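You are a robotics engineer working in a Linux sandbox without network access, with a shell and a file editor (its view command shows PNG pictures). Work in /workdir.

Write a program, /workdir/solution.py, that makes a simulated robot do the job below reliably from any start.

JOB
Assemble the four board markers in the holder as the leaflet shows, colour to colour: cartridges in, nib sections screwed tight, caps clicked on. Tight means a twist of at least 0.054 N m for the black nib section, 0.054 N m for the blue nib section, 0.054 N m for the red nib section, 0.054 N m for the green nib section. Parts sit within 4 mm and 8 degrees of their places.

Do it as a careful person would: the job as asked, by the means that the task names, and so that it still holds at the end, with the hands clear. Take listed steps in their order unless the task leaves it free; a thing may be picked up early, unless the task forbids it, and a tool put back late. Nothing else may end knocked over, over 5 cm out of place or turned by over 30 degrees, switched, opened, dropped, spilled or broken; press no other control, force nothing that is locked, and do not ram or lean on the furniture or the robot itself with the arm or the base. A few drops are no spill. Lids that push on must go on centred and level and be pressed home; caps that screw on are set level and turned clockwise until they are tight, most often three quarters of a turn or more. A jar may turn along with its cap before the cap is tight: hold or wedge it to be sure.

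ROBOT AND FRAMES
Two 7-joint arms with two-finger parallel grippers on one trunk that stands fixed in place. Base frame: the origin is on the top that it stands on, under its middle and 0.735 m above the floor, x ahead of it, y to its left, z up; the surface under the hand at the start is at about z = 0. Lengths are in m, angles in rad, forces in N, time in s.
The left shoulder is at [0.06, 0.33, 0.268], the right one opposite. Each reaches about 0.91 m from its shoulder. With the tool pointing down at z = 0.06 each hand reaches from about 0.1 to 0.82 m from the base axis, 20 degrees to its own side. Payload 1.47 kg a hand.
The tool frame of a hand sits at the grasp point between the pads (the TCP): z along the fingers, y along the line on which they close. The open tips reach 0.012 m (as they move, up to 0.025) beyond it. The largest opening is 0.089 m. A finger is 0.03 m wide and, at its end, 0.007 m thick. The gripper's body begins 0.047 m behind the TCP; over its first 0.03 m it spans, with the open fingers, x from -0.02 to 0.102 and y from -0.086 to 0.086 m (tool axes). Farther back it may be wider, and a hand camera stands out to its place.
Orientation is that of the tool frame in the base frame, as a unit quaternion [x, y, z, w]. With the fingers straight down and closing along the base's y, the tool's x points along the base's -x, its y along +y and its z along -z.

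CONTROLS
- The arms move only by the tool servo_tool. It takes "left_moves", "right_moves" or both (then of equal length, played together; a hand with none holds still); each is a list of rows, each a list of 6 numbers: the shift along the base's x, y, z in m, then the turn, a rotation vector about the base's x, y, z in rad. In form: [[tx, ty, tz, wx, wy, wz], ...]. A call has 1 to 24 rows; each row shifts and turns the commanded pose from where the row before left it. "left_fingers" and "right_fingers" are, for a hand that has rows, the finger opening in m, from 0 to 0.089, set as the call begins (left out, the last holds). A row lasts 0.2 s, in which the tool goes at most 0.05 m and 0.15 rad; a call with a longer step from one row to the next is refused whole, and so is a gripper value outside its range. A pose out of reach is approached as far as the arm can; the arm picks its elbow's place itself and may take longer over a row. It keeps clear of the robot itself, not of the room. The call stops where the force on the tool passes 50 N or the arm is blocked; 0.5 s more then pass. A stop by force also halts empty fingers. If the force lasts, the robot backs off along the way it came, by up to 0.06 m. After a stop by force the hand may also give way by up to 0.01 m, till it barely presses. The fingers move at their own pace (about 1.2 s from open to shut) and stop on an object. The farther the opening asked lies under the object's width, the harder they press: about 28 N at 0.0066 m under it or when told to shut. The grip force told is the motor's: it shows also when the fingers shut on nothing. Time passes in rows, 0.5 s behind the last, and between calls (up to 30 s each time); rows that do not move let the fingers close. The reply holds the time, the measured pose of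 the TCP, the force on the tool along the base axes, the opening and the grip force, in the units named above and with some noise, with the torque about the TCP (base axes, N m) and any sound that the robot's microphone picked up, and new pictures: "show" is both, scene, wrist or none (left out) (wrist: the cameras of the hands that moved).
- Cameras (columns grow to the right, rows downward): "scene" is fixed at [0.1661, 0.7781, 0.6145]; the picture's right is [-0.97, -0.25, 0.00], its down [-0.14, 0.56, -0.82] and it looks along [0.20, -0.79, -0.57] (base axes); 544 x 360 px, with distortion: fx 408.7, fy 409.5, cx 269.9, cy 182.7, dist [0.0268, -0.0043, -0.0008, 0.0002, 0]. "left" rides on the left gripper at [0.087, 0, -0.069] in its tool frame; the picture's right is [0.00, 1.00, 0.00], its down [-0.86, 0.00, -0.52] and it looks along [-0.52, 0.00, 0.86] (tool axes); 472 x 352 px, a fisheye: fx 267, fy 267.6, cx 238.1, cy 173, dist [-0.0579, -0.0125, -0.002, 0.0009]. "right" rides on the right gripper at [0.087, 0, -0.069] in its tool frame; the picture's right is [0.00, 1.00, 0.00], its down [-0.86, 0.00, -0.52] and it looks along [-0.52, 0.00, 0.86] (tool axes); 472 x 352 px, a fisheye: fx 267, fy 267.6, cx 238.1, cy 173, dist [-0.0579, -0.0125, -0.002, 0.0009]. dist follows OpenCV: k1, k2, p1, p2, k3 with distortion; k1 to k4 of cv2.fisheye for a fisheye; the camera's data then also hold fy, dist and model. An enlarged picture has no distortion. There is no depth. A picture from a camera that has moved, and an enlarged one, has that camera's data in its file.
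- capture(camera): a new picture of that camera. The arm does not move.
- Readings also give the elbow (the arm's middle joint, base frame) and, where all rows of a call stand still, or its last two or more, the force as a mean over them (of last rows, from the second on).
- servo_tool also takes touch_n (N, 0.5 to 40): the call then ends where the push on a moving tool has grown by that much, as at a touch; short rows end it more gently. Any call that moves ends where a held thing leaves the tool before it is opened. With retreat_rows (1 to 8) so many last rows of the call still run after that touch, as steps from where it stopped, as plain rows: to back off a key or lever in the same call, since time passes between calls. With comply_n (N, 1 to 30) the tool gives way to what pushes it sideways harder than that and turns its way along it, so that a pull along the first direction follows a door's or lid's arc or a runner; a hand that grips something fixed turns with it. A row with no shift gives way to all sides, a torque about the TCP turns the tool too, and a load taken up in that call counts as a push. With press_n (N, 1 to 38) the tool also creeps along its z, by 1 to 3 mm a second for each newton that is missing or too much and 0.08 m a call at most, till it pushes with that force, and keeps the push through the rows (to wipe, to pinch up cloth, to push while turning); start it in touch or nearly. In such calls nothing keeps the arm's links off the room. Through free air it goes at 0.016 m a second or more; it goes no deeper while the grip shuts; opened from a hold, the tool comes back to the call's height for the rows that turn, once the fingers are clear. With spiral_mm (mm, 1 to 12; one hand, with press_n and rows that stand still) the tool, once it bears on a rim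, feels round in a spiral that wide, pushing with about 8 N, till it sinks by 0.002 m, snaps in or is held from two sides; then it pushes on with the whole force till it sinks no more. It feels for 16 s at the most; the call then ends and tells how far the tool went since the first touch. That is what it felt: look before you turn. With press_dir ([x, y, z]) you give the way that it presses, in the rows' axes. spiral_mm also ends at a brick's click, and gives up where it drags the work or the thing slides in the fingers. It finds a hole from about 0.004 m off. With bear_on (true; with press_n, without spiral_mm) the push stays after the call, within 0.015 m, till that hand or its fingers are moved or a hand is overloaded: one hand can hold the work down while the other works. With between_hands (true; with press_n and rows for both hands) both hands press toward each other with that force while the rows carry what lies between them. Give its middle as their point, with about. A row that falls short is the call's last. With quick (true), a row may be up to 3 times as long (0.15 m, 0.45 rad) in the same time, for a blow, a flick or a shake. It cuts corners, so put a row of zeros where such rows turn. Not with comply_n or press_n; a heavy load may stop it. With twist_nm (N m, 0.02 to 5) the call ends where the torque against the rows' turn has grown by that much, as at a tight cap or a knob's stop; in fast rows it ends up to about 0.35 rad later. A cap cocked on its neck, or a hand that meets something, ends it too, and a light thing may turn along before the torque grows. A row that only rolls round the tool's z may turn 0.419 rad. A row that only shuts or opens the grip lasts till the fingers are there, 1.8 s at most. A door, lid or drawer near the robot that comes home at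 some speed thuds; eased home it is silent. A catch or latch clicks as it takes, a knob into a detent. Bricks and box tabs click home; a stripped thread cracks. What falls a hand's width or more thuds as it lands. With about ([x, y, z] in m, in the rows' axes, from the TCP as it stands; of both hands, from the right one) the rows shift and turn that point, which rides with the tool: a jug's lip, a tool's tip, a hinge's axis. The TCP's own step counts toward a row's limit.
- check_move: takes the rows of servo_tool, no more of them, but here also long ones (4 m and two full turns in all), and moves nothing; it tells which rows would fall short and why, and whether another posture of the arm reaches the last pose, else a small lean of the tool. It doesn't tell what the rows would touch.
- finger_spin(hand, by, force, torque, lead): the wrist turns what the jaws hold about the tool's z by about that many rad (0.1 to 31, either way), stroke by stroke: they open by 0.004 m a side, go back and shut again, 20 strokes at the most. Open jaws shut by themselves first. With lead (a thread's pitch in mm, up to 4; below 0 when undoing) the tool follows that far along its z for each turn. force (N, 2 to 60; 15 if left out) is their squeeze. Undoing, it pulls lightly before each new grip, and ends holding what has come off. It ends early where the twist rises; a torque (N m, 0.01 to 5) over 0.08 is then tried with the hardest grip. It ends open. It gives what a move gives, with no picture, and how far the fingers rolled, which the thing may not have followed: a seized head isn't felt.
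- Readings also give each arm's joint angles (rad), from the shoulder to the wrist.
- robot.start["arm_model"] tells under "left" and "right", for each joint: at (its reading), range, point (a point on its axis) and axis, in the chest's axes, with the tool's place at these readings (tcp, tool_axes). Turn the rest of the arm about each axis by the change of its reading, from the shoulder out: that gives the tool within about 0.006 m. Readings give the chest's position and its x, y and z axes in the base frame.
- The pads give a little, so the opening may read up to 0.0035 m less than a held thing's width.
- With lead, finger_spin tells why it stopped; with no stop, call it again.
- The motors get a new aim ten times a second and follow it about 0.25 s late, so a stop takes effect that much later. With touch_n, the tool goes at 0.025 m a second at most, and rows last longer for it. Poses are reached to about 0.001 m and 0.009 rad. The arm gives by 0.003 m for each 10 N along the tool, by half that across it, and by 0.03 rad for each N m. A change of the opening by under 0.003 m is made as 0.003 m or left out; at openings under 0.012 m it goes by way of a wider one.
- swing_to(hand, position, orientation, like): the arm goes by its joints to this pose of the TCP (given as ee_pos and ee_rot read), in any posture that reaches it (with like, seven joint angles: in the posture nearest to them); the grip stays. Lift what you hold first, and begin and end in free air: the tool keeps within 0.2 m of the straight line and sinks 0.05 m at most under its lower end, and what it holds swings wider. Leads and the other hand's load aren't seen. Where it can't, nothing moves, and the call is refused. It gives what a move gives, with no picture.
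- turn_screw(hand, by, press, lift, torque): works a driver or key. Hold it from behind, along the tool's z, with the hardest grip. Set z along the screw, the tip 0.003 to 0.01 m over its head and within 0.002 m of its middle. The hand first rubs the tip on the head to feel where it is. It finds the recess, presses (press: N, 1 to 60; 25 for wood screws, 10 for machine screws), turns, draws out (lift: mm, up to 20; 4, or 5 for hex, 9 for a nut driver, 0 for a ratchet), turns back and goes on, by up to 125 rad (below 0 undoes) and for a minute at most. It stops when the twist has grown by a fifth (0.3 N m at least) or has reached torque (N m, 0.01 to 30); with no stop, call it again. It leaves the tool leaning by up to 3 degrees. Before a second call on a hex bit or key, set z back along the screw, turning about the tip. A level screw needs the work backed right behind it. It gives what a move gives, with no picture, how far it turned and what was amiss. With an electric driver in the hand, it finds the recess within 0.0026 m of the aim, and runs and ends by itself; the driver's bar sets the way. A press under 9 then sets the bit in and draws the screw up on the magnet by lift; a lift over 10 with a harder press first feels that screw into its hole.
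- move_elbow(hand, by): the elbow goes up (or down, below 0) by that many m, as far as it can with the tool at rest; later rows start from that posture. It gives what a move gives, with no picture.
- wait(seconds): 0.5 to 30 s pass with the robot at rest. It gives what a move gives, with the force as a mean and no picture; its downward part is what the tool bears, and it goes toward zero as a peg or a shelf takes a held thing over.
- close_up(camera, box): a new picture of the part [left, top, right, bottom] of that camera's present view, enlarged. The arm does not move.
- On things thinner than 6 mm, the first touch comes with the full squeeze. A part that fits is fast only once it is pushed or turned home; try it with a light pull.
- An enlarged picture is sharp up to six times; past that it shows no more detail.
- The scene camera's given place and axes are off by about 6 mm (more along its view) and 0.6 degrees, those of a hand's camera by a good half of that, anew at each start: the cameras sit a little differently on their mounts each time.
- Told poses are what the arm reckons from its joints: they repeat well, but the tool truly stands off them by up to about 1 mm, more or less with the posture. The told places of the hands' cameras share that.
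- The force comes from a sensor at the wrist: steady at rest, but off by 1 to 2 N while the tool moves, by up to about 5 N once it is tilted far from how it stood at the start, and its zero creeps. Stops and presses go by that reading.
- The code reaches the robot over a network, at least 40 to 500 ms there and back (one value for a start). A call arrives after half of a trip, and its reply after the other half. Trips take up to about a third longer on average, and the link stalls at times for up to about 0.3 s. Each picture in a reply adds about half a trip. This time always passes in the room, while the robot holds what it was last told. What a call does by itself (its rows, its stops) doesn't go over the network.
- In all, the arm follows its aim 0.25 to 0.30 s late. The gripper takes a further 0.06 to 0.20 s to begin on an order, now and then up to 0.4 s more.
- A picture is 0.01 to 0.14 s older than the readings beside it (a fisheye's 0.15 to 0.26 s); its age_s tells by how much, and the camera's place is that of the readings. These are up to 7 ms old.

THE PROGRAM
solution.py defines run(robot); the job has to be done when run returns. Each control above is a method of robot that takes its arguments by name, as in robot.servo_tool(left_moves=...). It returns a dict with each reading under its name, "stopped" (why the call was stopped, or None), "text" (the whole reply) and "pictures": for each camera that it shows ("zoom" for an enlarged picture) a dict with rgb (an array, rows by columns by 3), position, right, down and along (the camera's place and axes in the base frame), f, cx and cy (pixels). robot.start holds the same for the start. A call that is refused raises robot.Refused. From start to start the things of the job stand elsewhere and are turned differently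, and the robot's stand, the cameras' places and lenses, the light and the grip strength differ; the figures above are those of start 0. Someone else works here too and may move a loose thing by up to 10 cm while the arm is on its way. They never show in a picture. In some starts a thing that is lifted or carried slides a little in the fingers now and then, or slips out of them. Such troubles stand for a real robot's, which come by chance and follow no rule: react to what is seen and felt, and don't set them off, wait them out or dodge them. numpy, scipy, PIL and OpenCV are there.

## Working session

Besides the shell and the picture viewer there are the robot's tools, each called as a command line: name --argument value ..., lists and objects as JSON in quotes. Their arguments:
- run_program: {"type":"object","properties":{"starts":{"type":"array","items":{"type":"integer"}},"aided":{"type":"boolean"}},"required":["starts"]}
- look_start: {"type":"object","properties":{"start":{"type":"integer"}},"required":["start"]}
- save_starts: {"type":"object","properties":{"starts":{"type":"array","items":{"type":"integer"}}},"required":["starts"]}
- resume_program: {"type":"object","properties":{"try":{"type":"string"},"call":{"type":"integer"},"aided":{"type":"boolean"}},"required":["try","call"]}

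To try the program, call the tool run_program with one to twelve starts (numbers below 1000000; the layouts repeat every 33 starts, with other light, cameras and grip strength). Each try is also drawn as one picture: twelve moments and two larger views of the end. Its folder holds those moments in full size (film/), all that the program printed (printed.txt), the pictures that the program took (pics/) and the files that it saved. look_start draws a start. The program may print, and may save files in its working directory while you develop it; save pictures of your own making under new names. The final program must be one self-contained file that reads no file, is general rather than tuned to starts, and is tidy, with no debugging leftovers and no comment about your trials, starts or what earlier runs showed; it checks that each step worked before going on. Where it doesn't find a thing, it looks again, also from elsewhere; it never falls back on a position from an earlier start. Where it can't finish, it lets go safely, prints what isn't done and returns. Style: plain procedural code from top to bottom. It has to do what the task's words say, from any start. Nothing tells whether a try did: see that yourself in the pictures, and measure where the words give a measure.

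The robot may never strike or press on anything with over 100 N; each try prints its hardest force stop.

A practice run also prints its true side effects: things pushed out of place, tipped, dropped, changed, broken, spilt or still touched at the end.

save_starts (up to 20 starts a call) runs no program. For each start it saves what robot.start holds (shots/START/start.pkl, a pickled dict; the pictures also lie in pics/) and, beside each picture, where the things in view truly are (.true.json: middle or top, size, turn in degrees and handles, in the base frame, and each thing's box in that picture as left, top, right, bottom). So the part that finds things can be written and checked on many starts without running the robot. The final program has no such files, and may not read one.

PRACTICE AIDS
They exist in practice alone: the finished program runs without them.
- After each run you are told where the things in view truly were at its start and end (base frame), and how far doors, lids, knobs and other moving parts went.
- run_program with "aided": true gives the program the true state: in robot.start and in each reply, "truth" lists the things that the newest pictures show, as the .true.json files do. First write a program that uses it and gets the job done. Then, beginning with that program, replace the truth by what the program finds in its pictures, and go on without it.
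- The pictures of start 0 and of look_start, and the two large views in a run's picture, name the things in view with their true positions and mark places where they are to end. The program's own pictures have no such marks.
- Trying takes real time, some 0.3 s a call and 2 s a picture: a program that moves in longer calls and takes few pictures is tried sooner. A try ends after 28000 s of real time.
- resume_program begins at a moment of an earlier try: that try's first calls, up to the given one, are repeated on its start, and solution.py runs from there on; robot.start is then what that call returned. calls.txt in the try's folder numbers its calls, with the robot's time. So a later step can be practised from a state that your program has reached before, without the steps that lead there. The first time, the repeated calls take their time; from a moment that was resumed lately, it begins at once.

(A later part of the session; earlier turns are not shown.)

```bash
cd /workdir; cat src/55_search.py src/60_plan.py
```

```text
# ---------------------------------------------------------------- searching the table
SURVEYS = ([(0.44, -0.03), (0.16, -0.03), (0.16, 0.25), (0.44, 0.25), (0.44, 0.53), (0.16, 0.53)],
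           [(0.25, 0.68), (0.47, 0.66), (0.5, 0.39), (0.3, 0.39), (0.06, 0.16), (0.3, 0.11), (0.5, 0.11), (0.33, -0.17)])


def calibrate(hand):
    """Measures where the hand's camera really sits, by its own fingers against the table."""
    set_fingers(hand, 0.04)
    for ahead in (0.3, 0.22, 0.38):
        views = []
        for posture in viewpoints(hand, np.array([ahead, SHOULDER[hand][1] * 0.35, 0]), 0.45, 2, 0.12):
            if go_to(hand, posture):
                p, R = tool_pose(hand)
                views.append(close_up(hand, p + R @ [0.01, 0, 0.015], 0.04, masked=False))
        offset, match = camera_offset(views) if views else (None, 0)
        if match > 0.6:
            world['lens'][hand]['eye'] = CAMERA_PLACE + offset
            return True
    return False


def aim_cameras(views):
    """Corrects the cameras' axes, in the views as well, by the holder as they show it from several sides."""
    for hand in HANDS:
        own = [view for view in views if view['hand'] == hand]
        near, lens = showing(own, world['holder']['top']), world['lens'][hand]
        if len(near) > 2:
            turn = camera_turn(world['holder'], near)
            lens.update(eye=turn @ lens['eye'], axes=turn @ lens['axes'])
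            for view in own:
                view.update(eye=view['p'] + view['R'] @ lens['eye'], axes=view['R'] @ lens['axes'])


def survey(places):
    return [view for x, y in places for view in look_round(np.array([x, y, 0.02]))]


def note_holder(holder):
    """Takes over a new pose of the holder; what is set in it goes along."""
    world['holder'] = holder
    for name, part in world['parts'].items():
        if 'sunk' in part:
            note_seated(name, part['sunk'])


def note_seated(name, sunk=0.0):
    seat = seat_pose(name)
    world['parts'][name] = dict(seat, base=seat['base'] - UP * sunk, sunk=sunk)


def look_for_holder():
    """Finds the holder anew, first round its last place and then everywhere."""
    views = look_round(world['holder']['top'], 0.45, 0.2)
    for places in SURVEYS + ([],):
        holder = find_holder(views) if len(views) > 1 else None
        if holder:
            if np.linalg.norm(holder['top'] - world['holder']['top']) > 0.02:
                views += look_round(holder['top'], 0.4, 0.13)
            if abs(holder['top'][2] - world['holder']['top'][2]) < 0.004:
                holder['top'][2] = world['holder']['top'][2]
            note_holder(fit_holder(holder, showing(views, holder['top']) or views, (0.001, 0.001, 0, 0.005)))
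            return True
        views += survey(places)
    return False


def confirm(part):
    """Looks closely at what seems to be a loose part, and notes it if it is."""
    views = look_round(middle_of(part), 0.34, 0.07)
    if len(views) > 1:
        part = refit(part, views)
    if part['match'] < (0.52 if length_of(part['kind']) < 0.05 else 0.36):
        return False
    world['parts'][part['kind'], part['colour']] = at_rest(part)
    return True


def note_parts(names, views):
    """Notes those of the parts that the views show and a close look confirms; tells whether all are now known."""
    mistaken = []
    for _ in range(3):
        missing = [name for name in names if name not in world['parts']]
        found = find_parts(views, missing, room_solids() + robot_solids('left') + thing_solids() + mistaken)
        wrong = [part for part in found.values() if not confirm(part)]
        if not wrong:
            break
        mistaken += [solid for part in wrong for solid in part_solids(part)]
    return all(name in world['parts'] for name in names)


def look_for(name, place):
    """Finds a part anew, first round the place where it was last and then everywhere."""
    world['parts'].pop(name, None)
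    if note_parts([name], look_round(np.r_[place[:2], 0.02], 0.42, 0.17)):
        return True
    return any(note_parts([name], survey(places)) for places in SURVEYS)


def take_stock():
    """Finds the holder, the board, the leaflet and all parts; tells whether it did."""
    names, views = list(itertools.product(KINDS, COLOURS)), []
    for places in SURVEYS:
        views += survey(places)
        if 'holder' not in world:
            holder = find_holder(views)
            if not holder:
                continue
            world['holder'] = holder
            views += look_round(holder['top'], 0.36, 0.11)
            aim_cameras(views)
            world['holder'] = fit_holder(holder, showing(views, holder['top']), (0.001, 0.001, 0.001, 0.005))
        if 'board' not in world:
            rods = find_parts(views, names[:8], robot_solids('left') + [holder_solid()])
            board = locate_board(rods)
            if not board:
                continue
            world['board'] = board
            world['leaflet'] = locate_leaflet(views)
            slots = board[0] + np.array([[RACK_PLACE, slot, 0] for slot in RACK_SLOTS]) @ board[1].T
            world['parts'] = {name: at_rest(rod) for name, rod in rods.items() if rod['axis'][2] > 0.9
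                              and np.linalg.norm(slots - rod['base'] * [1, 1, 0], axis=1).min() < 0.005}
        if note_parts(names[:8], views) & note_parts(names[8:], views):
            return True
    return False
# ---------------------------------------------------------------- planning how to take and put a part
EASY = 13.5


def side_grips(kind, slant, side, depth, shifts):
    """A part's poses in the tool frame when the pads hold it by its sides, each with the cost of that grip.

    The tool's z is slanted from the part's axis, the camera is on one side or the other, the leading corner of the
    pads reaches beyond the axis by the depth, and the pads are shifted along the axis. With the pads below their
    proper stretch, the part can be moved but not set in.
    """
    tip, (first, last) = fingertip(2 * radius_of(kind)), SHAPES[kind]['grip']
    axis = np.array([side * np.sin(slant), 0, -np.cos(slant)])
    beyond = np.array([side * np.cos(slant), 0, np.sin(slant)])
    corner = np.array([0.015 * side * (1 if slant < 1.6 else -1), 0, tip])
    line = corner - depth * beyond + np.outer(np.arange(-0.05, 0.05, 0.0002), axis)
    on_pad = line[(np.abs(line[:, 0]) <= 0.015) & (np.abs(line[:, 2] - tip + 0.019) <= 0.019)]
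    loads = []
    for shift in shifts:
        held = min(first + shift + len(on_pad) * 0.0002, last) - max(first + shift, first)
        if held > 0.005:
            cost = 0.03 / min(held, 0.02) + 0.008 / min(depth, 0.008) + 30 * abs(shift) + 0.3 * (side > 0)
            loads.append(dict(kind=kind, base=on_pad[0] - axis * (first + shift), axis=axis, width=2 * radius_of(kind),
                              cost=cost + slant * (length_of(kind) > 0.05), fits=shift >= 0))
    return loads


def grips(part):
    """The ways to hold a part. A cap can also be moved by its ends."""
    kind, lying = part['kind'], abs(part['axis'][2]) < 0.7
    depths, shifts = (np.arange(0.003, 0.0115, 0.001), np.arange(-6, 7) * 0.004) if lying else ([0.015], [0])
    loads = [load for slant, side, depth in itertools.product(np.radians(np.arange(0, 140, 15)), (-1, 1), depths)
             for load in side_grips(kind, slant, side, depth, shifts)]
    if kind == 'cap':
        loads += [dict(kind=kind, base=np.array([x, -length_of(kind) / 2, fingertip(length_of(kind)) - depth]),
                       axis=np.array([0, 1.0, 0]), width=length_of(kind), cost=5 + 100 * abs(x) - 200 * depth, fits=False)
                  for x in np.arange(-2, 3) * 0.005 for depth in (0, 0.004, 0.008)]
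    return [dict(load, colour=part['colour']) for load in loads]


def tool_axes_for(load, pose):
    """The tool's axes, with the jaws closing about level and the fingers not upward, that have the load at a pose."""
    R = (frame(pose['axis'], np.cross(UP, pose['axis']) + [1e-4, 0, 0]) @ turn_about(2, np.arange(24) * np.pi / 12)
         @ frame(load['axis'], [0, 1, 0]).T)
    return R[(np.abs(R[:, 2, 1]) < 0.4) & (R[:, 2, 2] < 0.1)]


def room_for_fingers(opening, p, R, solids):
    """The gap round the open gripper at each pose; none where it would touch even what lies beneath it."""
    balls = gripper_balls(opening)
    centres, radii = placed(balls, p, R), balls[:, 3] + 0.003 * (balls[:, 3] > 0.015)
    room = np.where(gap_to(solids, centres, radii) > 0.0008, 0.0037, 0)
    if room.any():
        raised = (centres + 0.003 * upward(R)[:, None])[room > 0]
        room[room > 0] = np.minimum(gap_to(solids, raised, radii), 0.0037)
    return room


def stances(loads, pose):
    """The tool's poses and openings that have one of the loads at a pose, with room for the fingers, the best first."""
    solids = room_solids() + robot_solids('left') + thing_solids((pose['kind'], pose['colour'])) + part_solids(pose)
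    found = []
    for width in {load['width'] for load in loads}:
        tried = [(load, R) for load in loads if load['width'] == width for R in tool_axes_for(load, pose)]
        if tried:
            R = np.array([R for _, R in tried])
            p = pose['base'] - np.array([R @ load['base'] for load, R in tried])
            openings = width + np.array([0.016, 0.010, 0.006, 0.003])
            rooms = np.array([room_for_fingers(opening, p, R, solids) for opening in openings])
            found += [dict(load=tried[i][0], p=p[i], R=R[i], opening=openings[rooms[:, i].argmax()],
                           cost=tried[i][0]['cost'] + 0.005 / rooms[:, i].max() + 3 * abs(R[i, 2, 1]))
                      for i in np.flatnonzero(rooms.max(0) > 0.001)]
    return sorted(found, key=lambda stance: stance['cost'])


def with_posture(hand, stance):
    """The stance with the posture in free air above it from which the arm best comes down to it, or None."""
    balls, p, R = gripper_balls(stance['opening']), stance['p'], stance['R']
    solids = room_solids() + robot_solids(hand) + thing_solids((stance['load']['kind'], stance['load']['colour']))
    lift = way_up(np.vstack([balls, part_balls(stance['load'])]), p, R)
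    q = inverse(hand, p, R)
    cost = strain(hand, q) + 0.1 * np.linalg.norm(q - reading(hand, 'joint angles'), axis=1)
    order = np.argsort(cost)
    for group in (order[:1], order[2:120:8]):
        if len(group):
            way, ok = slide(hand, q[group], lift)
            way = np.concatenate([q[None, group], way])
            ok &= (arm_gap(hand, way.reshape(-1, 7), balls, solids).reshape(way.shape[:2]) > 0).all(0)
            if ok.any():
                return dict(stance, hand=hand, above=way[-1, ok][0],
                            cost=stance['cost'] + cost[group[ok][0]] + strain(hand, way[-1, ok])[0] + (hand == 'right'))
    return None


def cheapest(options):
    return min(filter(None, options), key=lambda option: option['cost'], default=None)


def best_stance(hand, load, pose):
    """The hand's best stance with the load at a pose, if it can be with no other marker in line with its camera."""
    others = [solid for (_, colour), part in world['parts'].items() if 'sunk' in part and colour != pose['colour']
              for solid in part_solids(part)]
    options = stances([load], pose)
    for stance in options:
        sight = unit((pose['base'] - stance['p'] - stance['R'] @ CAMERA_PLACE) * [1, 1, 0])
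        line = (pose['base'] + np.outer(np.linspace(-0.11, 0.11, 23), sight)) * [1, 1, 0] + UP * 0.08
        stance['cost'] += 0.7 * (gap_to(others, line, 0.012) < 0)
    return cheapest(with_posture(hand, stance) for stance in options)


def ways_to_take(part, to_set_in):
    """The best stances that take a part, one for each hand and direction of the tool, the best first."""
    options = stances([load for load in grips(part) if load['fits'] or not to_set_in], part)
    directions = {}
    for stance in options if abs(part['axis'][2]) < 0.7 else options[:100]:
        directions.setdefault(tuple(stance['R'].round(1).ravel()), stance)
    found = [with_posture(hand, stance) for hand in HANDS for stance in directions.values()]
    return sorted(filter(None, found), key=lambda stance: stance['cost'])


def plan_move(takes, goal):
    """That one of the stances for taking a part which best lets the hand put it at the goal, or None."""
    plans, tried = [], set()
    for take in takes:
        grip = take['hand'], *take['load']['axis']
        if grip not in tried and len(plans) < 4:
            tried.add(grip)
            put = best_stance(take['hand'], take['load'], goal)
            if put:
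                plans.append(dict(take, cost=take['cost'] + put['cost']))
    return cheapest(plans)


def seat_pose(name):
    """Where a part stands once it is set in."""
    kind, colour = name
    holder = world['holder']
    foot = holder['top'] + holder['axes'][:, 0] * holder['holes'][colour] - UP * 2 * HOLDER_HALF[2]
    return dict(kind=kind, colour=colour, base=foot + UP * SHAPES[kind]['seat'], axis=UP)


def open_places(name):
    """Poses in which a part can lie in the open on the board, within easy reach, the best places first."""
    kind, colour = name
    middle, axes = world['board']
    grid = np.array([middle + axes @ [x, y, BOARD_TOP]
                     for x in np.arange(-0.12, 0.06, 0.02) for y in np.arange(-0.2, 0.21, 0.02)])
    room = np.array([gap_to(thing_solids(name), grid[:, None], radius) > 0 for radius in np.arange(0.02, 0.1, 0.01)]).sum(0)
    awkward = np.abs(np.linalg.norm(grid[:, :2] - SHOULDER['left'][:2], axis=1) - 0.33)
    places = []
    for i in np.argsort(20 * awkward - room):
        if room[i] > 2 and all(np.linalg.norm(grid[i] - place) > 0.07 for place in places):
            places.append(grid[i])
    return [dict(kind=kind, colour=colour, axis=axis,
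                 base=place + UP * SHAPES[kind]['rest'] - axis * [1, 1, 0] * length_of(kind) / 2)
            for place in places[:4] for axis in resting_axes(kind)[0][0][::3]]
```

```bash
cd /workdir; cat src/70_handle.py src/80_top.py src/90_job.py
```

```text
# ---------------------------------------------------------------- taking and putting
def feel_to(hand, p, R, force=5, step=0.005):
    """Goes straight to a pose unless something is touched on the way, and tells how far off it ended."""
    servo_to(hand, p, R, step=step, touch_n=force)
    return np.linalg.norm(tool_pose(hand)[0] - p)


def still_held(hand):
    """Whether the hand has its load; a lost one is struck from what is held."""
    load = world['held'][hand]
    if load and abs(reading(hand, 'grip_width') - load['width']) > 0.004:
        world['held'][hand] = None
    return bool(world['held'][hand])


def let_go(hand, opening):
    set_fingers(hand, opening)
    world['held'][hand] = None
    rise_clear(hand)


def see_again(hand, part):
    """A loose part's exact place as the hand sees it from just above, or None if it isn't there."""
    views = [close_up(hand, part['base'] + part['axis'] * SHAPES[part['kind']]['spot'] * 1.5, 0.05)]
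    for shift, turn in ((0.003, 0.1), (0.001, 0.03)):
        part = fit_part(part, views, np.eye(3), (shift, shift, 0, 0, 0, turn))
    return part if part['match'] > FAIR_MATCH else None


def take(stance):
    """Takes a part up into free air. Tells 'held', or that it is 'gone' from its place, or that the hand is 'blocked'."""
    hand, load, p, R = (stance[key] for key in ('hand', 'load', 'p', 'R'))
    name = load['kind'], load['colour']
    set_fingers(hand, stance['opening'])
    if not go_to(hand, stance['above']):
        return 'blocked'
    hover = upward(R) * 0.05
    if feel_to(hand, p + hover, R) > 0.005:
        return 'blocked'
    before, part = world['parts'][name], see_again(hand, world['parts'][name])
    if not part:
        return 'gone'
    world['parts'][name] = part
    R = turn_about(2, np.arcsin(np.cross(before['axis'], part['axis'])[2])) @ R
    p = part['base'] - R @ load['base']
    if np.linalg.norm(p - stance['p']) > 0.006 or not settle_at(hand, p + hover, R):
        return 'blocked'
    if feel_to(hand, p + hover / 2, R, 3) > 0.003 or not settle_at(hand, p + hover / 2, R):
        return 'blocked'
    if feel_to(hand, p, R, 3, 0.003) > 0.0025:
        return 'blocked'
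    set_fingers(hand, 0)
    p, R = tool_pose(hand)
    base = (part['base'] - p) @ R
    world['held'][hand] = dict(load, base=np.array([base[0], load['base'][1], base[2]]))
    if still_held(hand):
        servo(hand, upward(R) * 0.025, step=0.008)
        rise_clear(hand)
    if not still_held(hand):
        set_fingers(hand, stance['opening'])
        return 'gone'
    del world['parts'][name]
    return 'held'


def fit_in_hand(load, views):
    """The load's pose in the tool frame: as it was taken, unless the views show that it has slid or swung since."""
    lens = world['lens'][views[0]['hand']]
    views = [dict(view, eye=lens['eye'], axes=lens['axes']) for view in views]
    pivot = (np.array([0, 0, fingertip(load['width']) - 0.012]) - load['base']) @ load['axis']
    fit = load
    for spread in ((0.0003, 0.0005, 0.003, 0.04, 0.004, 0), (0.0003, 0.0003, 0.001, 0.015, 0.004, 0)):
        fit = fit_part(fit, views, frame(load['axis'], [0, 1, 0]), spread, pivot)
    moved = np.linalg.norm(fit['base'] - load['base']) > 0.002 or angle_between(fit['axis'], load['axis']) > 0.12
    gain = fit['match'] - part_match(load, views, load['base'][None], load['axis'][None])[0]
    return fit if moved and gain > 0.05 and fit['match'] > FAIR_MATCH else load


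def fit_target(name, view):
    """Where a part's seat is by the view of what it goes into or onto, or None if the view doesn't show that."""
    kind, colour = name
    seat = seat_pose(name)['base']
    if kind == 'barrel':
        holder = fit_holder(world['holder'], [view], (0.002, 0.002, 1e-6, 0.01))
        top, match = holder['top'] + holder['axes'][:, 0] * holder['holes'][colour], holder['match']
    else:
        below = world['parts']['nib' if kind == 'cap' else 'barrel', colour]
        sight = frame(middle_of(below) - view['eye'], view['R'][:, 1])
        below = fit_part(below, [view], sight, (0.002, 0.002, 0, 0, 0, 0.01))
        top, match = below['base'] + below['axis'] * length_of(below['kind']), below['match']
    return np.r_[top[:2], seat[2]] if match > 0.36 else None


def lower_in(hand, seat, R):
    """Lowers the load to its seat, feeling for the opening if it meets a rim; tells whether it stands there."""
    load = world['held'][hand]
    entry, p = SHAPES[load['kind']]['entry'], seat - R @ load['base']
    if not settle_at(hand, p + UP * (entry + 0.008), R):
        return False
    for _ in range(3):
        touched = servo(hand, -UP * (tool_pose(hand)[0][2] - p[2] + 0.009), step=0.002, touch_n=2)
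        height = tool_pose(hand)[0][2] - p[2]
        if not (touched and still_held(hand)) or height > entry + 0.006:
            return False
        if height < 0.004:
            return True
        servo(hand, rows=4, press_n=4, spiral_mm=4, press_dir=[0, 0, -1])
        off = tool_pose(hand)[0] - p
        if off[2] > height - 0.002 or np.linalg.norm(off[:2]) > 0.007:
            return False
        if off[2] < 0.004:
            return still_held(hand)
    return False


def aim(hand, name):
    """Comes down over a part's seat, and returns the seat as it is seen from there (or None) and the tool's axes."""
    kind, seat = name[0], seat_pose(name)['base']
    p, R = tool_pose(hand)
    views = [close_up(hand, middle_of(in_base_frame(world['held'][hand], p, R)), 0.012 + 0.6 * length_of(kind))]
    load = fit_in_hand(world['held'][hand], views)
    entry = seat + UP * SHAPES[kind]['entry']
    if feel_to(hand, entry + UP * 0.3 * length_of(kind) - R @ load['base'], R, 3) > 0.005 or not still_held(hand):
        return None, R
    views.append(close_up(hand, entry, 0.07))
    world['held'][hand] = fit_in_hand(world['held'][hand], views)
    return fit_target(name, views[1]), turn_between(R @ world['held'][hand]['axis'], UP) @ R


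def set_in(hand):
    """Sets the held part in its place in the holder and lets go of it; tells whether it did."""
    name = world['held'][hand]['kind'], world['held'][hand]['colour']
    for attempt in range(4):
        if attempt and not look_for_holder():
            return False
        stance = best_stance(hand, world['held'][hand], seat_pose(name))
        if not (stance and go_to(hand, stance['above']) and still_held(hand)):
            return False
        seat, R = aim(hand, name)
        if seat is None and attempt:
            seat = seat_pose(name)['base']
        if seat is not None and still_held(hand) and angle_between(R[:, 2], stance['R'][:, 2]) < 0.15:
            if lower_in(hand, seat, R):
                let_go(hand, stance['opening'])
                note_seated(name)
                return True
        rise_clear(hand)
        if not still_held(hand):
            return False
    return False


def lay_down(hand, goals):
    """Lays the held part down in the first of the poses that the hand can reach, and lets go of it there."""
    for goal in goals:
        stance = best_stance(hand, world['held'][hand], goal)
        if stance and go_to(hand, stance['above']) and still_held(hand):
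            feel_to(hand, stance['p'] + UP * 0.01, stance['R'])
            feel_to(hand, stance['p'] - UP * 0.004, stance['R'], 2, 0.002)
            if tool_pose(hand)[0][2] < stance['p'][2] + 0.012:
                let_go(hand, stance['opening'])
                return
            rise_clear(hand)
        if not still_held(hand):
            return


def good_places(take):
    """Open places where a part, taken so, can be laid down such that it can then be set in with ease."""
    name, found = (take['load']['kind'], take['load']['colour']), []
    for goal in open_places(name):
        if len(found) < 2 and best_stance(take['hand'], take['load'], goal):
            plan = plan_move(ways_to_take(goal, True), seat_pose(name))
            if plan and plan['cost'] < EASY:
                found.append(goal)
    return found


def bring_in(name):
    """Takes a part to its place in the holder, by way of an open place if it lies badly; tells whether it is there."""
    for _ in range(8):
        part = world['parts'][name]
        stance, goals = plan_move(ways_to_take(part, True), seat_pose(name)), []
        if not stance or stance['cost'] > EASY:
            for other in ways_to_take(part, False)[:3]:
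                goals = good_places(other) if not stance or other['cost'] < stance['cost'] - 7 else []
                if goals:
                    stance = other
                    break
        if not stance:
            return False
        hand, place = stance['hand'], middle_of(part)
        outcome = take(stance)
        if outcome == 'held':
            if not goals and set_in(hand):
                return True
            if still_held(hand):
                lay_down(hand, goals + open_places(name))
            if still_held(hand):
                return False
            place = tool_pose(hand)[0]
        rise_clear(hand)
        if not look_for(name, place):
            return False
    return False
# ---------------------------------------------------------------- working on a marker from above
TWIST = 0.09


def stance_on_top(part, opening):
    """The best stance with the fingers straight down over a seated part, with the rolls that are free there."""
    load = dict(part, base=UP * (fingertip(opening) + NIB_SHOULDER), axis=-UP)
    options = []
    for hand, azimuth in itertools.product(HANDS, np.arange(8) * np.pi / 4):
        R = frame(-UP, heading(azimuth))
        stance = with_posture(hand, dict(load=load, p=part['base'] - R @ load['base'], R=R, opening=opening, cost=0))
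        if stance:
            low = slide(hand, stance['above'][None], stance['p'] - forward(hand, stance['above'])['p'][0])[0][-1, 0]
            rolls = np.linspace(-4, 4, 81)
            q = low + np.outer(rolls * np.sign(forward(hand, low)['axes'][0, 6, 2]), np.eye(7)[6])
            solids = room_solids() + robot_solids(hand)
            free = (np.abs(q[:, 6]) < 2.1) & (arm_gap(hand, q, gripper_balls(opening), solids) > 0.015)
            if free[40]:
                stretch = rolls[ndimage.label(free)[0] == ndimage.label(free)[0][40]]
                options.append(dict(stance, rolls=(stretch[0], stretch[-1]),
                                    cost=stance['cost'] - 0.5 * np.ptp(stretch) + 0.2 * abs(stretch.mean())))
    return cheapest(options)


def roll_to(stance, roll, p, **options):
    """Takes the tool to a place, and rolls it the direct way to an angle that is counted from the stance."""
    here, R = tool_pose(stance['hand'])
    now = np.arctan2(*(R @ stance['R'].T)[[1, 0], 0])
    now += 2 * np.pi * np.round((np.mean(stance['rolls']) - now) / (2 * np.pi))
    servo(stance['hand'], p - here, UP * (roll - now), turn_step=0.14 if np.linalg.norm(p - here) > 0.003 else 0.4, **options)
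    return settle_at(stance['hand'], p, turn_about(2, roll) @ stance['R'])


def look_down_on(stance, part):
    """A seated part's pose as the hand sees it from above in two rolls, or None if it isn't there."""
    hover, middle = stance['p'] + UP * 0.055, np.mean(stance['rolls'])
    if feel_to(stance['hand'], hover, tool_pose(stance['hand'])[1]) > 0.005:
        return None
    views = []
    for roll in np.clip([middle - 1.1, middle + 1.1], *stance['rolls']):
        roll_to(stance, roll, hover)
        views.append(close_up(stance['hand'], middle_of(part), 0.04))
    for shift, turn in ((0.002, 0.03), (0.0007, 0.015)):
        part = fit_part(part, views, np.eye(3), (shift, shift, shift, turn, turn, 0))
    return part if part['match'] > FAIR_MATCH else None


def come_over(name, opening):
    """Brings a hand over a seated part; returns its stance and the part's exact pose, or None if it isn't there."""
    for attempt in range(2):
        stance = stance_on_top(world['parts'][name], opening)
        if stance:
            set_fingers(stance['hand'], opening)
            part = go_to(stance['hand'], stance['above']) and look_down_on(stance, world['parts'][name])
            if part:
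                return stance, part
            rise_clear(stance['hand'])
        if attempt == 0:
            look_for_holder()
    return None


def bear_down(hand, p, force):
    """Builds up or eases off a push on what is under the tool, and keeps the tool over the place meanwhile."""
    start = reading(hand, 'ft_force')[2]
    for push in np.linspace(start, force, int(abs(force - start) / 9) + 2)[1:].tolist() + [force]:
        servo(hand, (p - tool_pose(hand)[0]) * [1, 1, 0], rows=4, press_n=max(push, 1))


def stroke(stance, p, angle, force, **options):
    """Grips the nib section and turns it, clockwise for an angle above zero, while pressing it down.

    The push keeps the barrel from turning along. Tells whether the turn was stopped.
    """
    hand, middle = stance['hand'], np.mean(stance['rolls'])
    roll_to(stance, middle + angle / 2, p)
    set_fingers(hand, 0.008)
    bear_down(hand, p, force)
    stopped = servo(hand, turn=-UP * angle, press_n=force, **options)
    bear_down(hand, p, 1)
    set_fingers(hand, stance['opening'])
    return stopped


def screw_tight(name):
    """Screws a seated nib section down until the twist is reached. Tells 'done', 'failed' or that it is 'gone'."""
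    found = come_over(name, 0.028)
    if not found:
        return 'gone'
    stance, nib = found
    hand, sweep = stance['hand'], np.ptp(stance['rolls'])
    tight = seat_pose(name)['base'][2] - SHAPES['nib']['home']
    for _ in range(3):
        top = nib['base'] + nib['axis'] * NIB_SHOULDER + UP * (fingertip(0) + 0.002)
        depth = max(nib['base'][2] - tight, 0)
        settle_at(hand, top + UP * 0.035, tool_pose(hand)[1])
        if feel_to(hand, top, tool_pose(hand)[1], 3) > 0.003:
            break
        gained = 0
        while gained < depth + 0.001:
            stroke(stance, top - UP * min(gained, depth), sweep, 14 if gained else 6, turn_step=0.25)
            gained += 0.93 * THREAD_PITCH * sweep / (2 * np.pi)
        stops = 0
        for _ in range(5):
            if stops < 2:
                stops += bool(stroke(stance, top - UP * depth, min(sweep, 1.5), 32, turn_step=0.07, twist_nm=TWIST))
        nib = look_down_on(stance, world['parts'][name])
        if not nib:
            break
        if stops == 2 and nib['base'][2] < tight + 0.002:
            rise_clear(hand)
            note_seated(name, SHAPES['nib']['home'])
            return 'done'
    rise_clear(hand)
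    return 'failed'


def click_on(name):
    """Presses a seated cap home with the shut fingers. Tells 'done', 'failed' or that it is 'gone'."""
    found = come_over(name, 0.028)
    if not found:
        return 'gone'
    stance, cap = found
    hand, R = stance['hand'], tool_pose(stance['hand'])[1]
    top = cap['base'] + cap['axis'] * length_of('cap') + UP * fingertip(0)
    set_fingers(hand, 0)
    world['heard'] = ''
    if settle_at(hand, top + UP * 0.008, R):
        feel_to(hand, top - UP * 0.004, R, 2, 0.002)
        for force in (16, 30):
            if 'snap' not in world['heard']:
                bear_down(hand, top, force)
        bear_down(hand, top, 1)
    servo(hand, UP * 0.02)
    set_fingers(hand, stance['opening'])
    cap = look_down_on(stance, cap)
    rise_clear(hand)
    home = seat_pose(name)['base'][2] - SHAPES['cap']['home']
    if cap and cap['base'][2] < home + (0.003 if 'snap' in world['heard'] else 0.001):
        note_seated(name, SHAPES['cap']['home'])
        return 'done'
    return 'failed' if cap else 'gone'


def check_standing(name):
    """Looks whether a barrel or a cartridge has sunk into its place. Tells 'done' or that it is 'gone'."""
    note_seated(name, SHAPES[name[0]]['home'])
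    part = world['parts'][name]
    top = part['base'] + UP * length_of(name[0])
    hand = min(HANDS, key=lambda hand: np.linalg.norm(tool_pose(hand)[0] - top))
    views = [close_up(hand, top - UP * 0.02, 0.05)]
    for attempt in range(2):
        matches = [fit_part(part, [view], np.eye(3), (0.0015, 0.0015, 0, 0, 0, 0))['match'] for view in views]
        if max(matches, default=0) > (0.7 if name[0] == 'cartridge' else 0.4):
            return 'done'
        if attempt == 0 and look_for_holder():
            part = world['parts'][name]
            views = look_round(part['base'] + UP * (length_of(name[0]) - 0.02), 0.3, 0.05)
    return 'gone'
# ---------------------------------------------------------------- the job
def fit_in(name):
    """Brings one part in and, if it is a nib section or a cap, fastens it; tells whether that worked."""
    finish = {'nib': screw_tight, 'cap': click_on}.get(name[0], check_standing)
    for _ in range(3):
        if 'sunk' not in world['parts'][name] and not bring_in(name):
            return False
        outcome = finish(name)
        if outcome == 'done':
            return True
        if outcome == 'gone' and not look_for(name, world['parts'][name]['base']):
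            return False
    return False


def assemble(steps):
    """Does the steps in their order, and strikes off each one that is done."""
    for hand in HANDS:
        servo(hand, UP * max(0.001, 0.34 - tool_pose(hand)[0][2]), step=0.04)
    if calibrate('right') and calibrate('left') and take_stock():
        while steps and fit_in(steps[0]):
            steps.pop(0)


def withdraw(hand):
    """Puts down what the hand may still hold, and takes it out of the way."""
    load = world['held'][hand]
    if still_held(hand):
        lay_down(hand, open_places((load['kind'], load['colour'])))
    if still_held(hand):
        servo(hand, -UP * tool_pose(hand)[0][2], step=0.005, touch_n=3)
        let_go(hand, load['width'] + 0.01)
    rise_clear(hand)
    park(hand)


def run(robot):
    world.update(robot=robot, reading=robot.start, heard='', parts={}, held=dict.fromkeys(HANDS),
                 chance=np.random.default_rng(0))
    world['lens'] = {hand: read_lens(hand) for hand in HANDS}
    steps = list(itertools.product(KINDS, COLOURS))
    try:
        assemble(steps)
    except robot.Refused as refusal:
        print('The robot refused a call:', refusal)
    for hand in HANDS:
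        withdraw(hand)
    if steps:
        print('Not done:', ', '.join(f'{colour} {kind}' for kind, colour in steps))
    else:
        print('All four markers are assembled.')
```

```bash
cd /workdir; ls dev tmp runs | head -150; cat dev/trace.py dev/lib.py dev/build.sh dev/resume.sh dev/odd.py dev/ed.py
```

```text
dev:
build.sh
collect.py
ed.py
kin.py
lib.py
mont.py
odd.py
resume.sh
sheet.py
trace.py
x.sh
xlib.py

runs:
002_start1
004_start10
005_start10
006_start1
007_start1
008_start1
009_start1
010_start1
011_start1
012_start1
013_start1
014_start1
015_start1
016_start1
017_start1
018_start1
019_start1
020_start1
021_start1
022_start1
023_start1
024_start1
025_start1
026_start1
027_start0
028_start13
028_start14
028_start18
028_start2
028_start23
028_start24
028_start26
028_start3
028_start30
028_start31
028_start5
028_start9
029_start5
030_start19
030_start25
030_start30
030_start5
031_start1
031_start10
031_start11
031_start12
031_start4
031_start6
031_start7
031_start8
032_start11
032_start8
033_start8
034_start8
035_start0
035_start1
035_start15
035_start16
035_start17
035_start18
035_start19
035_start3
035_start4
035_start5
035_start7
035_start9

tmp:
a.png
a.py
cues.pkl
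e1.py
fing.pkl
found1.pkl
found10.pkl
found11.pkl
found12.pkl
found13.pkl
found14.pkl
found18.pkl
found19.pkl
found2.pkl
found23.pkl
found24.pkl
found25.pkl
found26.pkl
found3.pkl
found30.pkl
found31.pkl
found4.pkl
found5.pkl
found6.pkl
found7.pkl
found8.pkl
found9.pkl
k1.py
k2.py
k3.py
k4.py
k5.py
k6.py
lay.png
lay.py
lay2.py
m.png
mouth.npy
o1
o2
ov.py
p1.py
p2.py
p3.py
r1.py
res.py
s1.png
s5.png
t.py
t2.py
t3.py
t4.py
t5.py
t6.py
t7.py
t8.py
tri.py
yaw.py
# ---- development tracing (not part of the final program)
import pickle, time, traceback, base64, zlib
np.set_printoptions(precision=4, suppress=True, linewidth=200)
_T = dict(n=0, truth={}, t=0, depth=0, tiles=[], log=[], t0=time.time(), last=None)
_TN = {'barrel': 'barrel', 'cartridge': 'ink cartridge', 'nib': 'nib section', 'cap': 'marker cap'}
def _say(*a):
    with open('trace.txt', 'a') as f: print(f"{_T['n']}" + ' ' * min(_T['depth'], 2), *a, file=f)
def _mm(v): return '(' + ' '.join(f'{x*1e3:.1f}' for x in v) + ')'
class _Proxy:
    def __init__(s, r): s.r = r; s.start = r.start; s.Refused = r.Refused
    def __getattr__(s, k):
        def f(**a):
            try: r = getattr(s.r, k)(**a)
            except s.Refused as e:
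                _T['n'] += 1; _say('REFUSED', k, str(e)[:200]); raise
            _T['n'] += 1; _T['t'] = r.get('t', _T['t'])
            if k == 'close_up': _T['truth'] = {t['name']: t for t in r.get('truth', [])}
            ex = [l for l in r['text'].split('\n') if l and not l.startswith(('left_', 'right_', 'chest', 't:', 'left joints', 'right joints', 'stopped in row'))] if k != 'close_up' else []
            h = a.get('hand') or ('left' if 'left_moves' in a else 'right')
            if k != 'close_up':
                rows = a.get(h + '_moves')
                _T['log'].append(f"{_T['n']} {_T['t']:.1f} {k} {h} " + (f"{len(rows)}x{_mm(np.sum(rows, 0)[:3])}{np.sum(rows, 0)[3:].round(2)} " if rows else '')
                    + str({x: y for x, y in a.items() if 'moves' not in x and x not in ('hand', 'position', 'orientation', 'like')})
                    + f" -> {_mm(r[h + '_ee_pos'])} F{r[h + '_ft_force']} T{r[h + '_wrist_torque'][2]} w{r[h + '_grip_width']} q{np.round(r[h + '_joint angles'], 2).tolist()} {r['stopped'] or ''} {ex or ''}")
            if r.get('stopped') and 'touch_n' not in a and 'twist_nm' not in a and 'spiral_mm' not in a or ex or 'spiral_mm' in a: _say('  !', k[:5], (r['stopped'] or '').replace('stopped in row 4 (left hand): ', '')[:(14 if 'spiral_mm' in a else 110)], ' | '.join(ex).replace('the left tool went since the first touch:', 'went')[:200])
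            return r
        return f
def _err(part):
    t = _T['truth'].get(part['colour'] + ' ' + _TN[part['kind']])
    return f"err{_mm(middle_of(part) - t['centre'])} tilt{t['tilt']}" if t else ''
def _tile(view, parts, label):
    im = ((view['rgb'] / 255.) ** .75 * 255).astype('uint8').copy()
    for part in parts:
        sh = SHAPES[part['kind']]
        P, _ = part_edges(sum(sh.get('held' if 'width' in part else 'seated' if 'sunk' in part else 'edges', sh['edges']).values(), []), view['eye'], part['base'][None], part['axis'][None])
        for a in pixels_of(view, P[0]): cv2.circle(im, tuple(np.clip(a, -999, 999).round().astype(int).tolist()), 1, (255, 255, 0), -1)
    im = cv2.resize(im, (320, 320), interpolation=cv2.INTER_AREA); cv2.putText(im, f"{_T['n']} {label}", (3, 14), 0, .45, (255, 0, 255), 1)
    _T['tiles'].append(im)
def _wrap(name, before=None, after=None):
    f = globals()[name]
    def g(*a, **k):
        if before: before(*a, **k)
        _T['depth'] += 1
        try: r = f(*a, **k)
        finally: _T['depth'] -= 1
        if after: after(r, *a, **k)
        return r
    globals()[name] = g
def _state():
    return {k: v for k, v in world.items() if k not in ('robot', 'reading')}
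def _check(*a):
    _T.setdefault('states', {})[_T['n']] = pickle.dumps(_state())
def _st(P):
    l = P['load']; return f"{P['hand']} b{np.degrees(np.arctan2(l['axis'][0], -l['axis'][2])):.0f}{'E' if l['axis'][1] else ''} open+{(P['opening'] - l['width']) * 1e3:.0f} roll{P['R'][2, 1]:.1f} grip{l['cost']:.1f} cost{P['cost']:.1f}"
_fp = fit_part
def fit_part(*a, **k):
    _T['last'] = _fp(*a, **k); _T['views'] = a[1]; return _T['last']
def _keep(tag): _T.setdefault('kept', []).append((_T['n'], tag, _T['last'], [{k: v for k, v in w.items() if k not in COLOURS + ('light', 'pale', 'r', 'g', 'b')} for w in _T['views']], _T['truth']))
_wrap('calibrate', after=lambda r, h: _say('calibrate', h, r, _mm(world['lens'][h]['eye'] - CAMERA_PLACE)))
_wrap('take_stock', after=lambda r: _say('stock', r, 'holder', world.get('holder', {}).get('match'), 'missing', [n for n in itertools.product(KINDS, COLOURS) if n not in world['parts']], [round(float(p['match']), 2) for p in world['parts'].values()]))
_wrap('confirm', after=lambda r, p: (_say('confirm', p['colour'], p['kind'], r, f"{p['match']:.2f}->{_T['last']['match']:.2f}", _mm(middle_of(_T['last'])), _err(_T['last'])), r or _tile(_T['views'][0], [_T['last']], 'rejected')))
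_wrap('fit_in', before=lambda n: (_check(), _say('==', *n)), after=lambda r, n: r or _say('FAILED', *n))
_wrap('take', before=lambda s: _say('take', _st(s)), after=lambda r, s: r == 'held' or _say('TAKE', r))
_wrap('see_again', after=lambda r, h, p: (_say('see', f"{_T['last']['match']:.2f}", 'moved', _mm(middle_of(_T['last']) - middle_of(p)), _err(_T['last'])), _tile(_T['views'][0], [_T['last']], 'see'), _keep('see')))
def _rel(p):
    a, b = (_T['truth'].get(p['colour'] + n) for n in (' nib section', ' barrel'))
    if p['kind'] != 'nib' or not (a and b): return ''
    rel = a['yaw'] - b['yaw']; return f"rel {(_T.setdefault('rel' + p['colour'], rel) - rel + 180) % 360 - 180:.0f}"
def _fih(r, l, v):
    p, R = v[-1]['p'], v[-1]['R']; fit = _T['last']; _T['hand'] = in_base_frame(r, p, R)
    if len(v) < 2: return
    _T['last'] = l; _T['views'] = v; _keep('hand')
    t = _T['truth'].get(l['colour'] + ' ' + _TN[l['kind']])
    _say('in hand', f"{fit['match']:.2f}/{part_match(l, [dict(w, **{k: world['lens'][w['hand']][k] for k in ('eye', 'axes')}) for w in v], l['base'][None], l['axis'][None])[0]:.2f}", 'FIT' if r is not l else 'nom', _mm(fit['base'] - l['base']), f"turn {np.cross(l['axis'], fit['axis'])[1]:.3f}", t and 'true-nom(tool)' + _mm((t['centre'] - middle_of(in_base_frame(l, p, R))) @ R) + f" tilt{t['tilt']}")
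_wrap('fit_in_hand', after=_fih)
_wrap('fit_target', after=lambda r, n, v: (_say('target', '' if n[0] == 'barrel' else f"{_T['last']['match']:.2f} " + _err(_T['last']), None if r is None else _mm(r - seat_pose(n)['base'])), _tile(v, [_T['hand'], _T['last']], 'aim'), _keep('target')))
_wrap('lower_in', after=lambda r, h, s, R: _say('lower_in' if r else 'LOWER_IN FAILED', _mm(in_base_frame(world['held'][h], *tool_pose(h))['base'] - s) if world['held'][h] else 'lost'))
_wrap('look_down_on', after=lambda r, s, p: (_say('top', f"{_T['last']['match']:.2f}", _mm(_T['last']['base'] - seat_pose((p['kind'], p['colour']))['base']), _T['last']['axis'][:2].round(3), _err(_T['last']), 'rolls', np.round(s['rolls'], 1), s['hand'], _rel(p)), _tile(_T['views'][0], [_T['last']], 'top'), _keep('top')))
_fh = find_holder
def find_holder(views):
    r = _fh(views)
    if 'holder' in world: _T['last'] = r; _T['views'] = views[:6]; len(views) < 7 and _keep('holder'); _say('find_holder', r and round(r['match'], 2))
    return r
_wrap('look_for', before=lambda n, p: _say('LOOK_FOR', *n), after=lambda r, n, p: r or _say('NOT FOUND'))
_wrap('look_for_holder', before=lambda: _say('LOOK_FOR_HOLDER', _mm(world['holder']['top'])), after=lambda r: _say('holder', r, _mm(world['holder']['top'])))
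_wrap('lay_down', before=lambda h, g: _say('LAY_DOWN'))
_wrap('travel', after=lambda r, *a: r or _say('TRAVEL FAILED'))
_wrap('check_standing', after=lambda r, n: _say('stands' if r == 'done' else 'STANDS NOT', f"{_T['last']['match']:.2f}", _err(_T['last'])))
_wrap('screw_tight', before=_check, after=lambda r, n: _say('screw', r))
_wrap('click_on', before=_check, after=lambda r, n: _say('click', r))
_wrap('stroke', after=lambda r, s, p, a, f, **k: f > 20 and _say('stroke', f, 'stopped' if r else 'free'))
def _dump():
    open('log.txt', 'w').write('\n'.join(_T['log']) + '\n')
    pickle.dump(_T.get('states'), open('states.pkl', 'wb'))
    if KEEP: pickle.dump(_T.get('kept'), open('kept.pkl', 'wb'))
    t = _T['tiles']
    for i in range(0, len(t), 20):
        s = t[i:i + 20]; s = s + [s[0] * 0] * (-len(s) % 5)
        cv2.imwrite(f'sheet{i // 20}.jpg', np.vstack([np.hstack(s[j:j + 5]) for j in range(0, len(s), 5)])[:, :, ::-1])
    _say('real', round(time.time() - _T['t0']), 'sim', _T['t'])
KEEP = True
RESUME = None
_run = run
def run(robot):
    try:
        if RESUME:
            _T['n'] = RESUME[0]; world.update(pickle.loads(zlib.decompress(base64.b64decode(RESUME[1]))), robot=_Proxy(robot), reading=robot.start)
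            resumed()
        else: _run(_Proxy(robot))
    except Exception: _say(traceback.format_exc()); print('CRASH')
    _dump()
def resumed():
    for n in itertools.product(KINDS, COLOURS):
        done = world['parts'][n].get('sunk')
        if (done is None or n[0] in ('nib', 'cap') and not done) and not fit_in(n): break
import glob,pickle,json,time,sys,os
for _f in sorted(glob.glob('/workdir/src/*.py')): exec(compile(open(_f).read(),_f,'exec'))
np.set_printoptions(precision=4,suppress=True,linewidth=180)
exec(open('/workdir/dev/sheet.py').read())
def datasets(new=False):
    out={}
    for f in sorted(glob.glob('/workdir/runs/028_start*/data.pkl')+glob.glob('/workdir/runs/03[01]_start*/data.pkl')):
        if new and '/031' not in f: continue
        out[int(f.split('start')[1].split('/')[0])]=f
    return dict(sorted(out.items()))
world['chance']=np.random.default_rng(0)
def load(s,cal=True):
    d=pickle.load(open(datasets()[s],'rb'))
    allv=d['views']+[v for vs in d.get('near',{}).values() for v in vs]
    for v in allv+d['fingers']:
        v['told']=(v['eye'],v['axes']); v['eye']=v['p']+v['R']@CAMERA_PLACE; v['axes']=v['R']@CAMERA_AXES; v['masked']=False
    d['off']={}
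    for h in HANDS:
        d['off'][h],d['q'+h]=camera_offset([add_layers(v) for v in d['fingers'] if v['hand']==h])
    for v in allv:
        v['eye']=v['eye']+v['R']@d['off'][v['hand']]*cal; v['masked']=True; add_layers(v)
    d['all']=allv
    return d
TN={'barrel':'barrel','cartridge':'ink cartridge','nib':'nib section','cap':'marker cap'}
NAMES=[(k,c) for k in KINDS for c in COLOURS]
def tname(n): return n[1]+' '+TN[n[0]]
def draw(v,part,half=.035,size=150):
    m=part['base']+part['axis']*SHAPES[part['kind']]['spot']; u=pixels_of(v,m); k=size/2/(half*v['f']/((m-v['eye'])@v['axes'])[2])
    M=np.array([[k,0,size/2-k*u[0]],[0,k,size/2-k*u[1]]]); im=cv2.warpAffine(v['rgb'],M,(size,size),flags=cv2.INTER_CUBIC)
    im=((im/255.)**.75*255).astype('uint8')
    P,W=part_edges(sum(SHAPES[part['kind']]['edges'].values(),[]),v['eye'],part['base'][None],part['axis'][None])
    for a in pixels_of(v,P[0])@M[:,:2].T+M[:,2]: cv2.circle(im,tuple(a.round().astype(int).tolist()),1 if size>200 else 0,(255,255,0),-1)
    cv2.circle(im,tuple((pixels_of(v,part['base'])@M[:,:2].T+M[:,2]).round().astype(int).tolist()),2,(255,0,255),-1)
    return im

def calibrated(s):
    d=load(s); h=find_holder(d['views'])
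    for hand in HANDS:
        vs=[v for v in showing(d['all'],h['top']) if v['hand']==hand]
        if len(vs)>2:
            T=camera_turn(h,vs); d['turn']=Rotation.from_matrix(T).as_rotvec()
            for v in d['all']:
                if v['hand']==hand:
                    W=v['R']@T@v['R'].T; v['eye']=v['p']+W@(v['eye']-v['p']); v['axes']=W@v['axes']
    d['holder']=fit_holder(h,showing(d['all'],h['top']),(.001,.001,.001,.005))
    return d
def cached(s):
    d=pickle.load(open(f'/tmp/cal{s}.pkl','rb')); d['all']=d['views']+[v for vs in d['near'].values() for v in vs]
    for v in d['all']: add_layers(v)
    return d
import re
def restore(run,call):
    """world as it was at the last saved state up to that call, with the joints at that call"""
    S=pickle.load(open(f'/workdir/runs/{run}/states.pkl','rb')); n=max(k for k in S if k<=call); world.update(pickle.loads(S[n])); world['reading']={}
    for l in open(f'/workdir/runs/{run}/log.txt'):
        w=l.split()
        if int(w[0])<=call:
            world['reading'][w[3]+'_joint angles']=eval(re.search(r' q(\[[^]]*\])',l)[1]); world['reading'][w[3]+'_grip_width']=float(re.search(r' w([\d.]+)',l)[1])
    return n
def say(P):
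    l=P['load']; return f"{P['hand'][0]}{np.degrees(np.arctan2(l['axis'][0],-l['axis'][2])):.0f}{'E' if l['axis'][1] else ''}/{(P['opening']-l['width'])*1e3:.0f}{'R' if abs(P['R'][2,1])>.15 else ''}:{l['cost']:.1f}:{P['cost']:.1f}"
#!/bin/bash
# dev/build.sh [extra files]: src/*.py (+ extras, appended) -> solution.py
cd /workdir; python3 - "$@" <<'P'
import sys,glob
parts=[open(f).read().strip('\n') for f in sorted(glob.glob('src/*.py'))+sys.argv[1:]]
open('solution.py','w').write('\n\n\n'.join(parts)+'\n')
P
python3 -c "import ast;ast.parse(open('/workdir/solution.py').read())"
#!/bin/bash
# dev/resume.sh runs/NNN_startS call [extra.py]: builds solution.py to resume from a saved state
cd /workdir; python3 - "$1" "$2" <<'P'
import sys,pickle,zlib,base64
S=pickle.load(open(sys.argv[1]+'/states.pkl','rb')); n=int(sys.argv[2]); assert n in S,list(S)
open('tmp/res.py','w').write(f"RESUME = ({n}, {base64.b64encode(zlib.compress(S[n])).decode()!r})\n")
P
dev/build.sh dev/trace.py tmp/res.py $3
"""dev/odd.py runs/NNN* : the unusual lines of traces"""
import sys,re,glob
for d in sys.argv[1:]:
    L=open(d+'/trace.txt').read().split('\n'); out=[]; step=''; sp=0
    for l in L:
        if '==' in l: step=l.split('== ')[1]; continue
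        odd=re.search(r'[A-Z]{3,}|Traceback|Error|File|False|failed|gone|None$|thud|crack|force on|blocked|left the tool',l) and 'true-nom' not in l and not (l.endswith('None') and 'in hand' in l and 'FIT' not in l)
        m=re.search(r'true-nom\(tool\)\(([^)]*)\) tilt(\d+)',l)
        if m and (max(abs(float(x)) for x in m[1].split())>1.6 or int(m[2])>3 or 'FIT' in l): odd=True
        m=re.search(r'(?:see|confirm|top|stands).*err\(([^)]*)\)',l)
        if m and max(abs(float(x)) for x in m[1].split())>1.9: odd=True
        m=re.search(r'rel (-?\d+)',l)
        if m and abs(int(m[1]))>4: odd=True
        if ' went ' in l: sp+=1; odd=odd or 'it sank' not in l
        if odd:
            if step: out.append('  -- '+step); step=''
            out.append('  '+re.sub(r' +',' ',l)[:150])
    print(d,L[-2],'spirals',sp,'|',open(d+'/printed.txt').read().strip()[:50]); print('\n'.join(out[:int(__import__('os').environ.get('N',22))]))
def sub(f,a,b,n=1):
    s=open(f).read(); assert s.count(a)>=1,(f,a); open(f,'w').write(s.replace(a,b) if n==0 else s.replace(a,b,n))
def between(f,a,b,new):
    s=open(f).read(); i=s.index(a); j=s.index(b,i) if b else len(s); open(f,'w').write(s[:i]+new+s[j:])
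```

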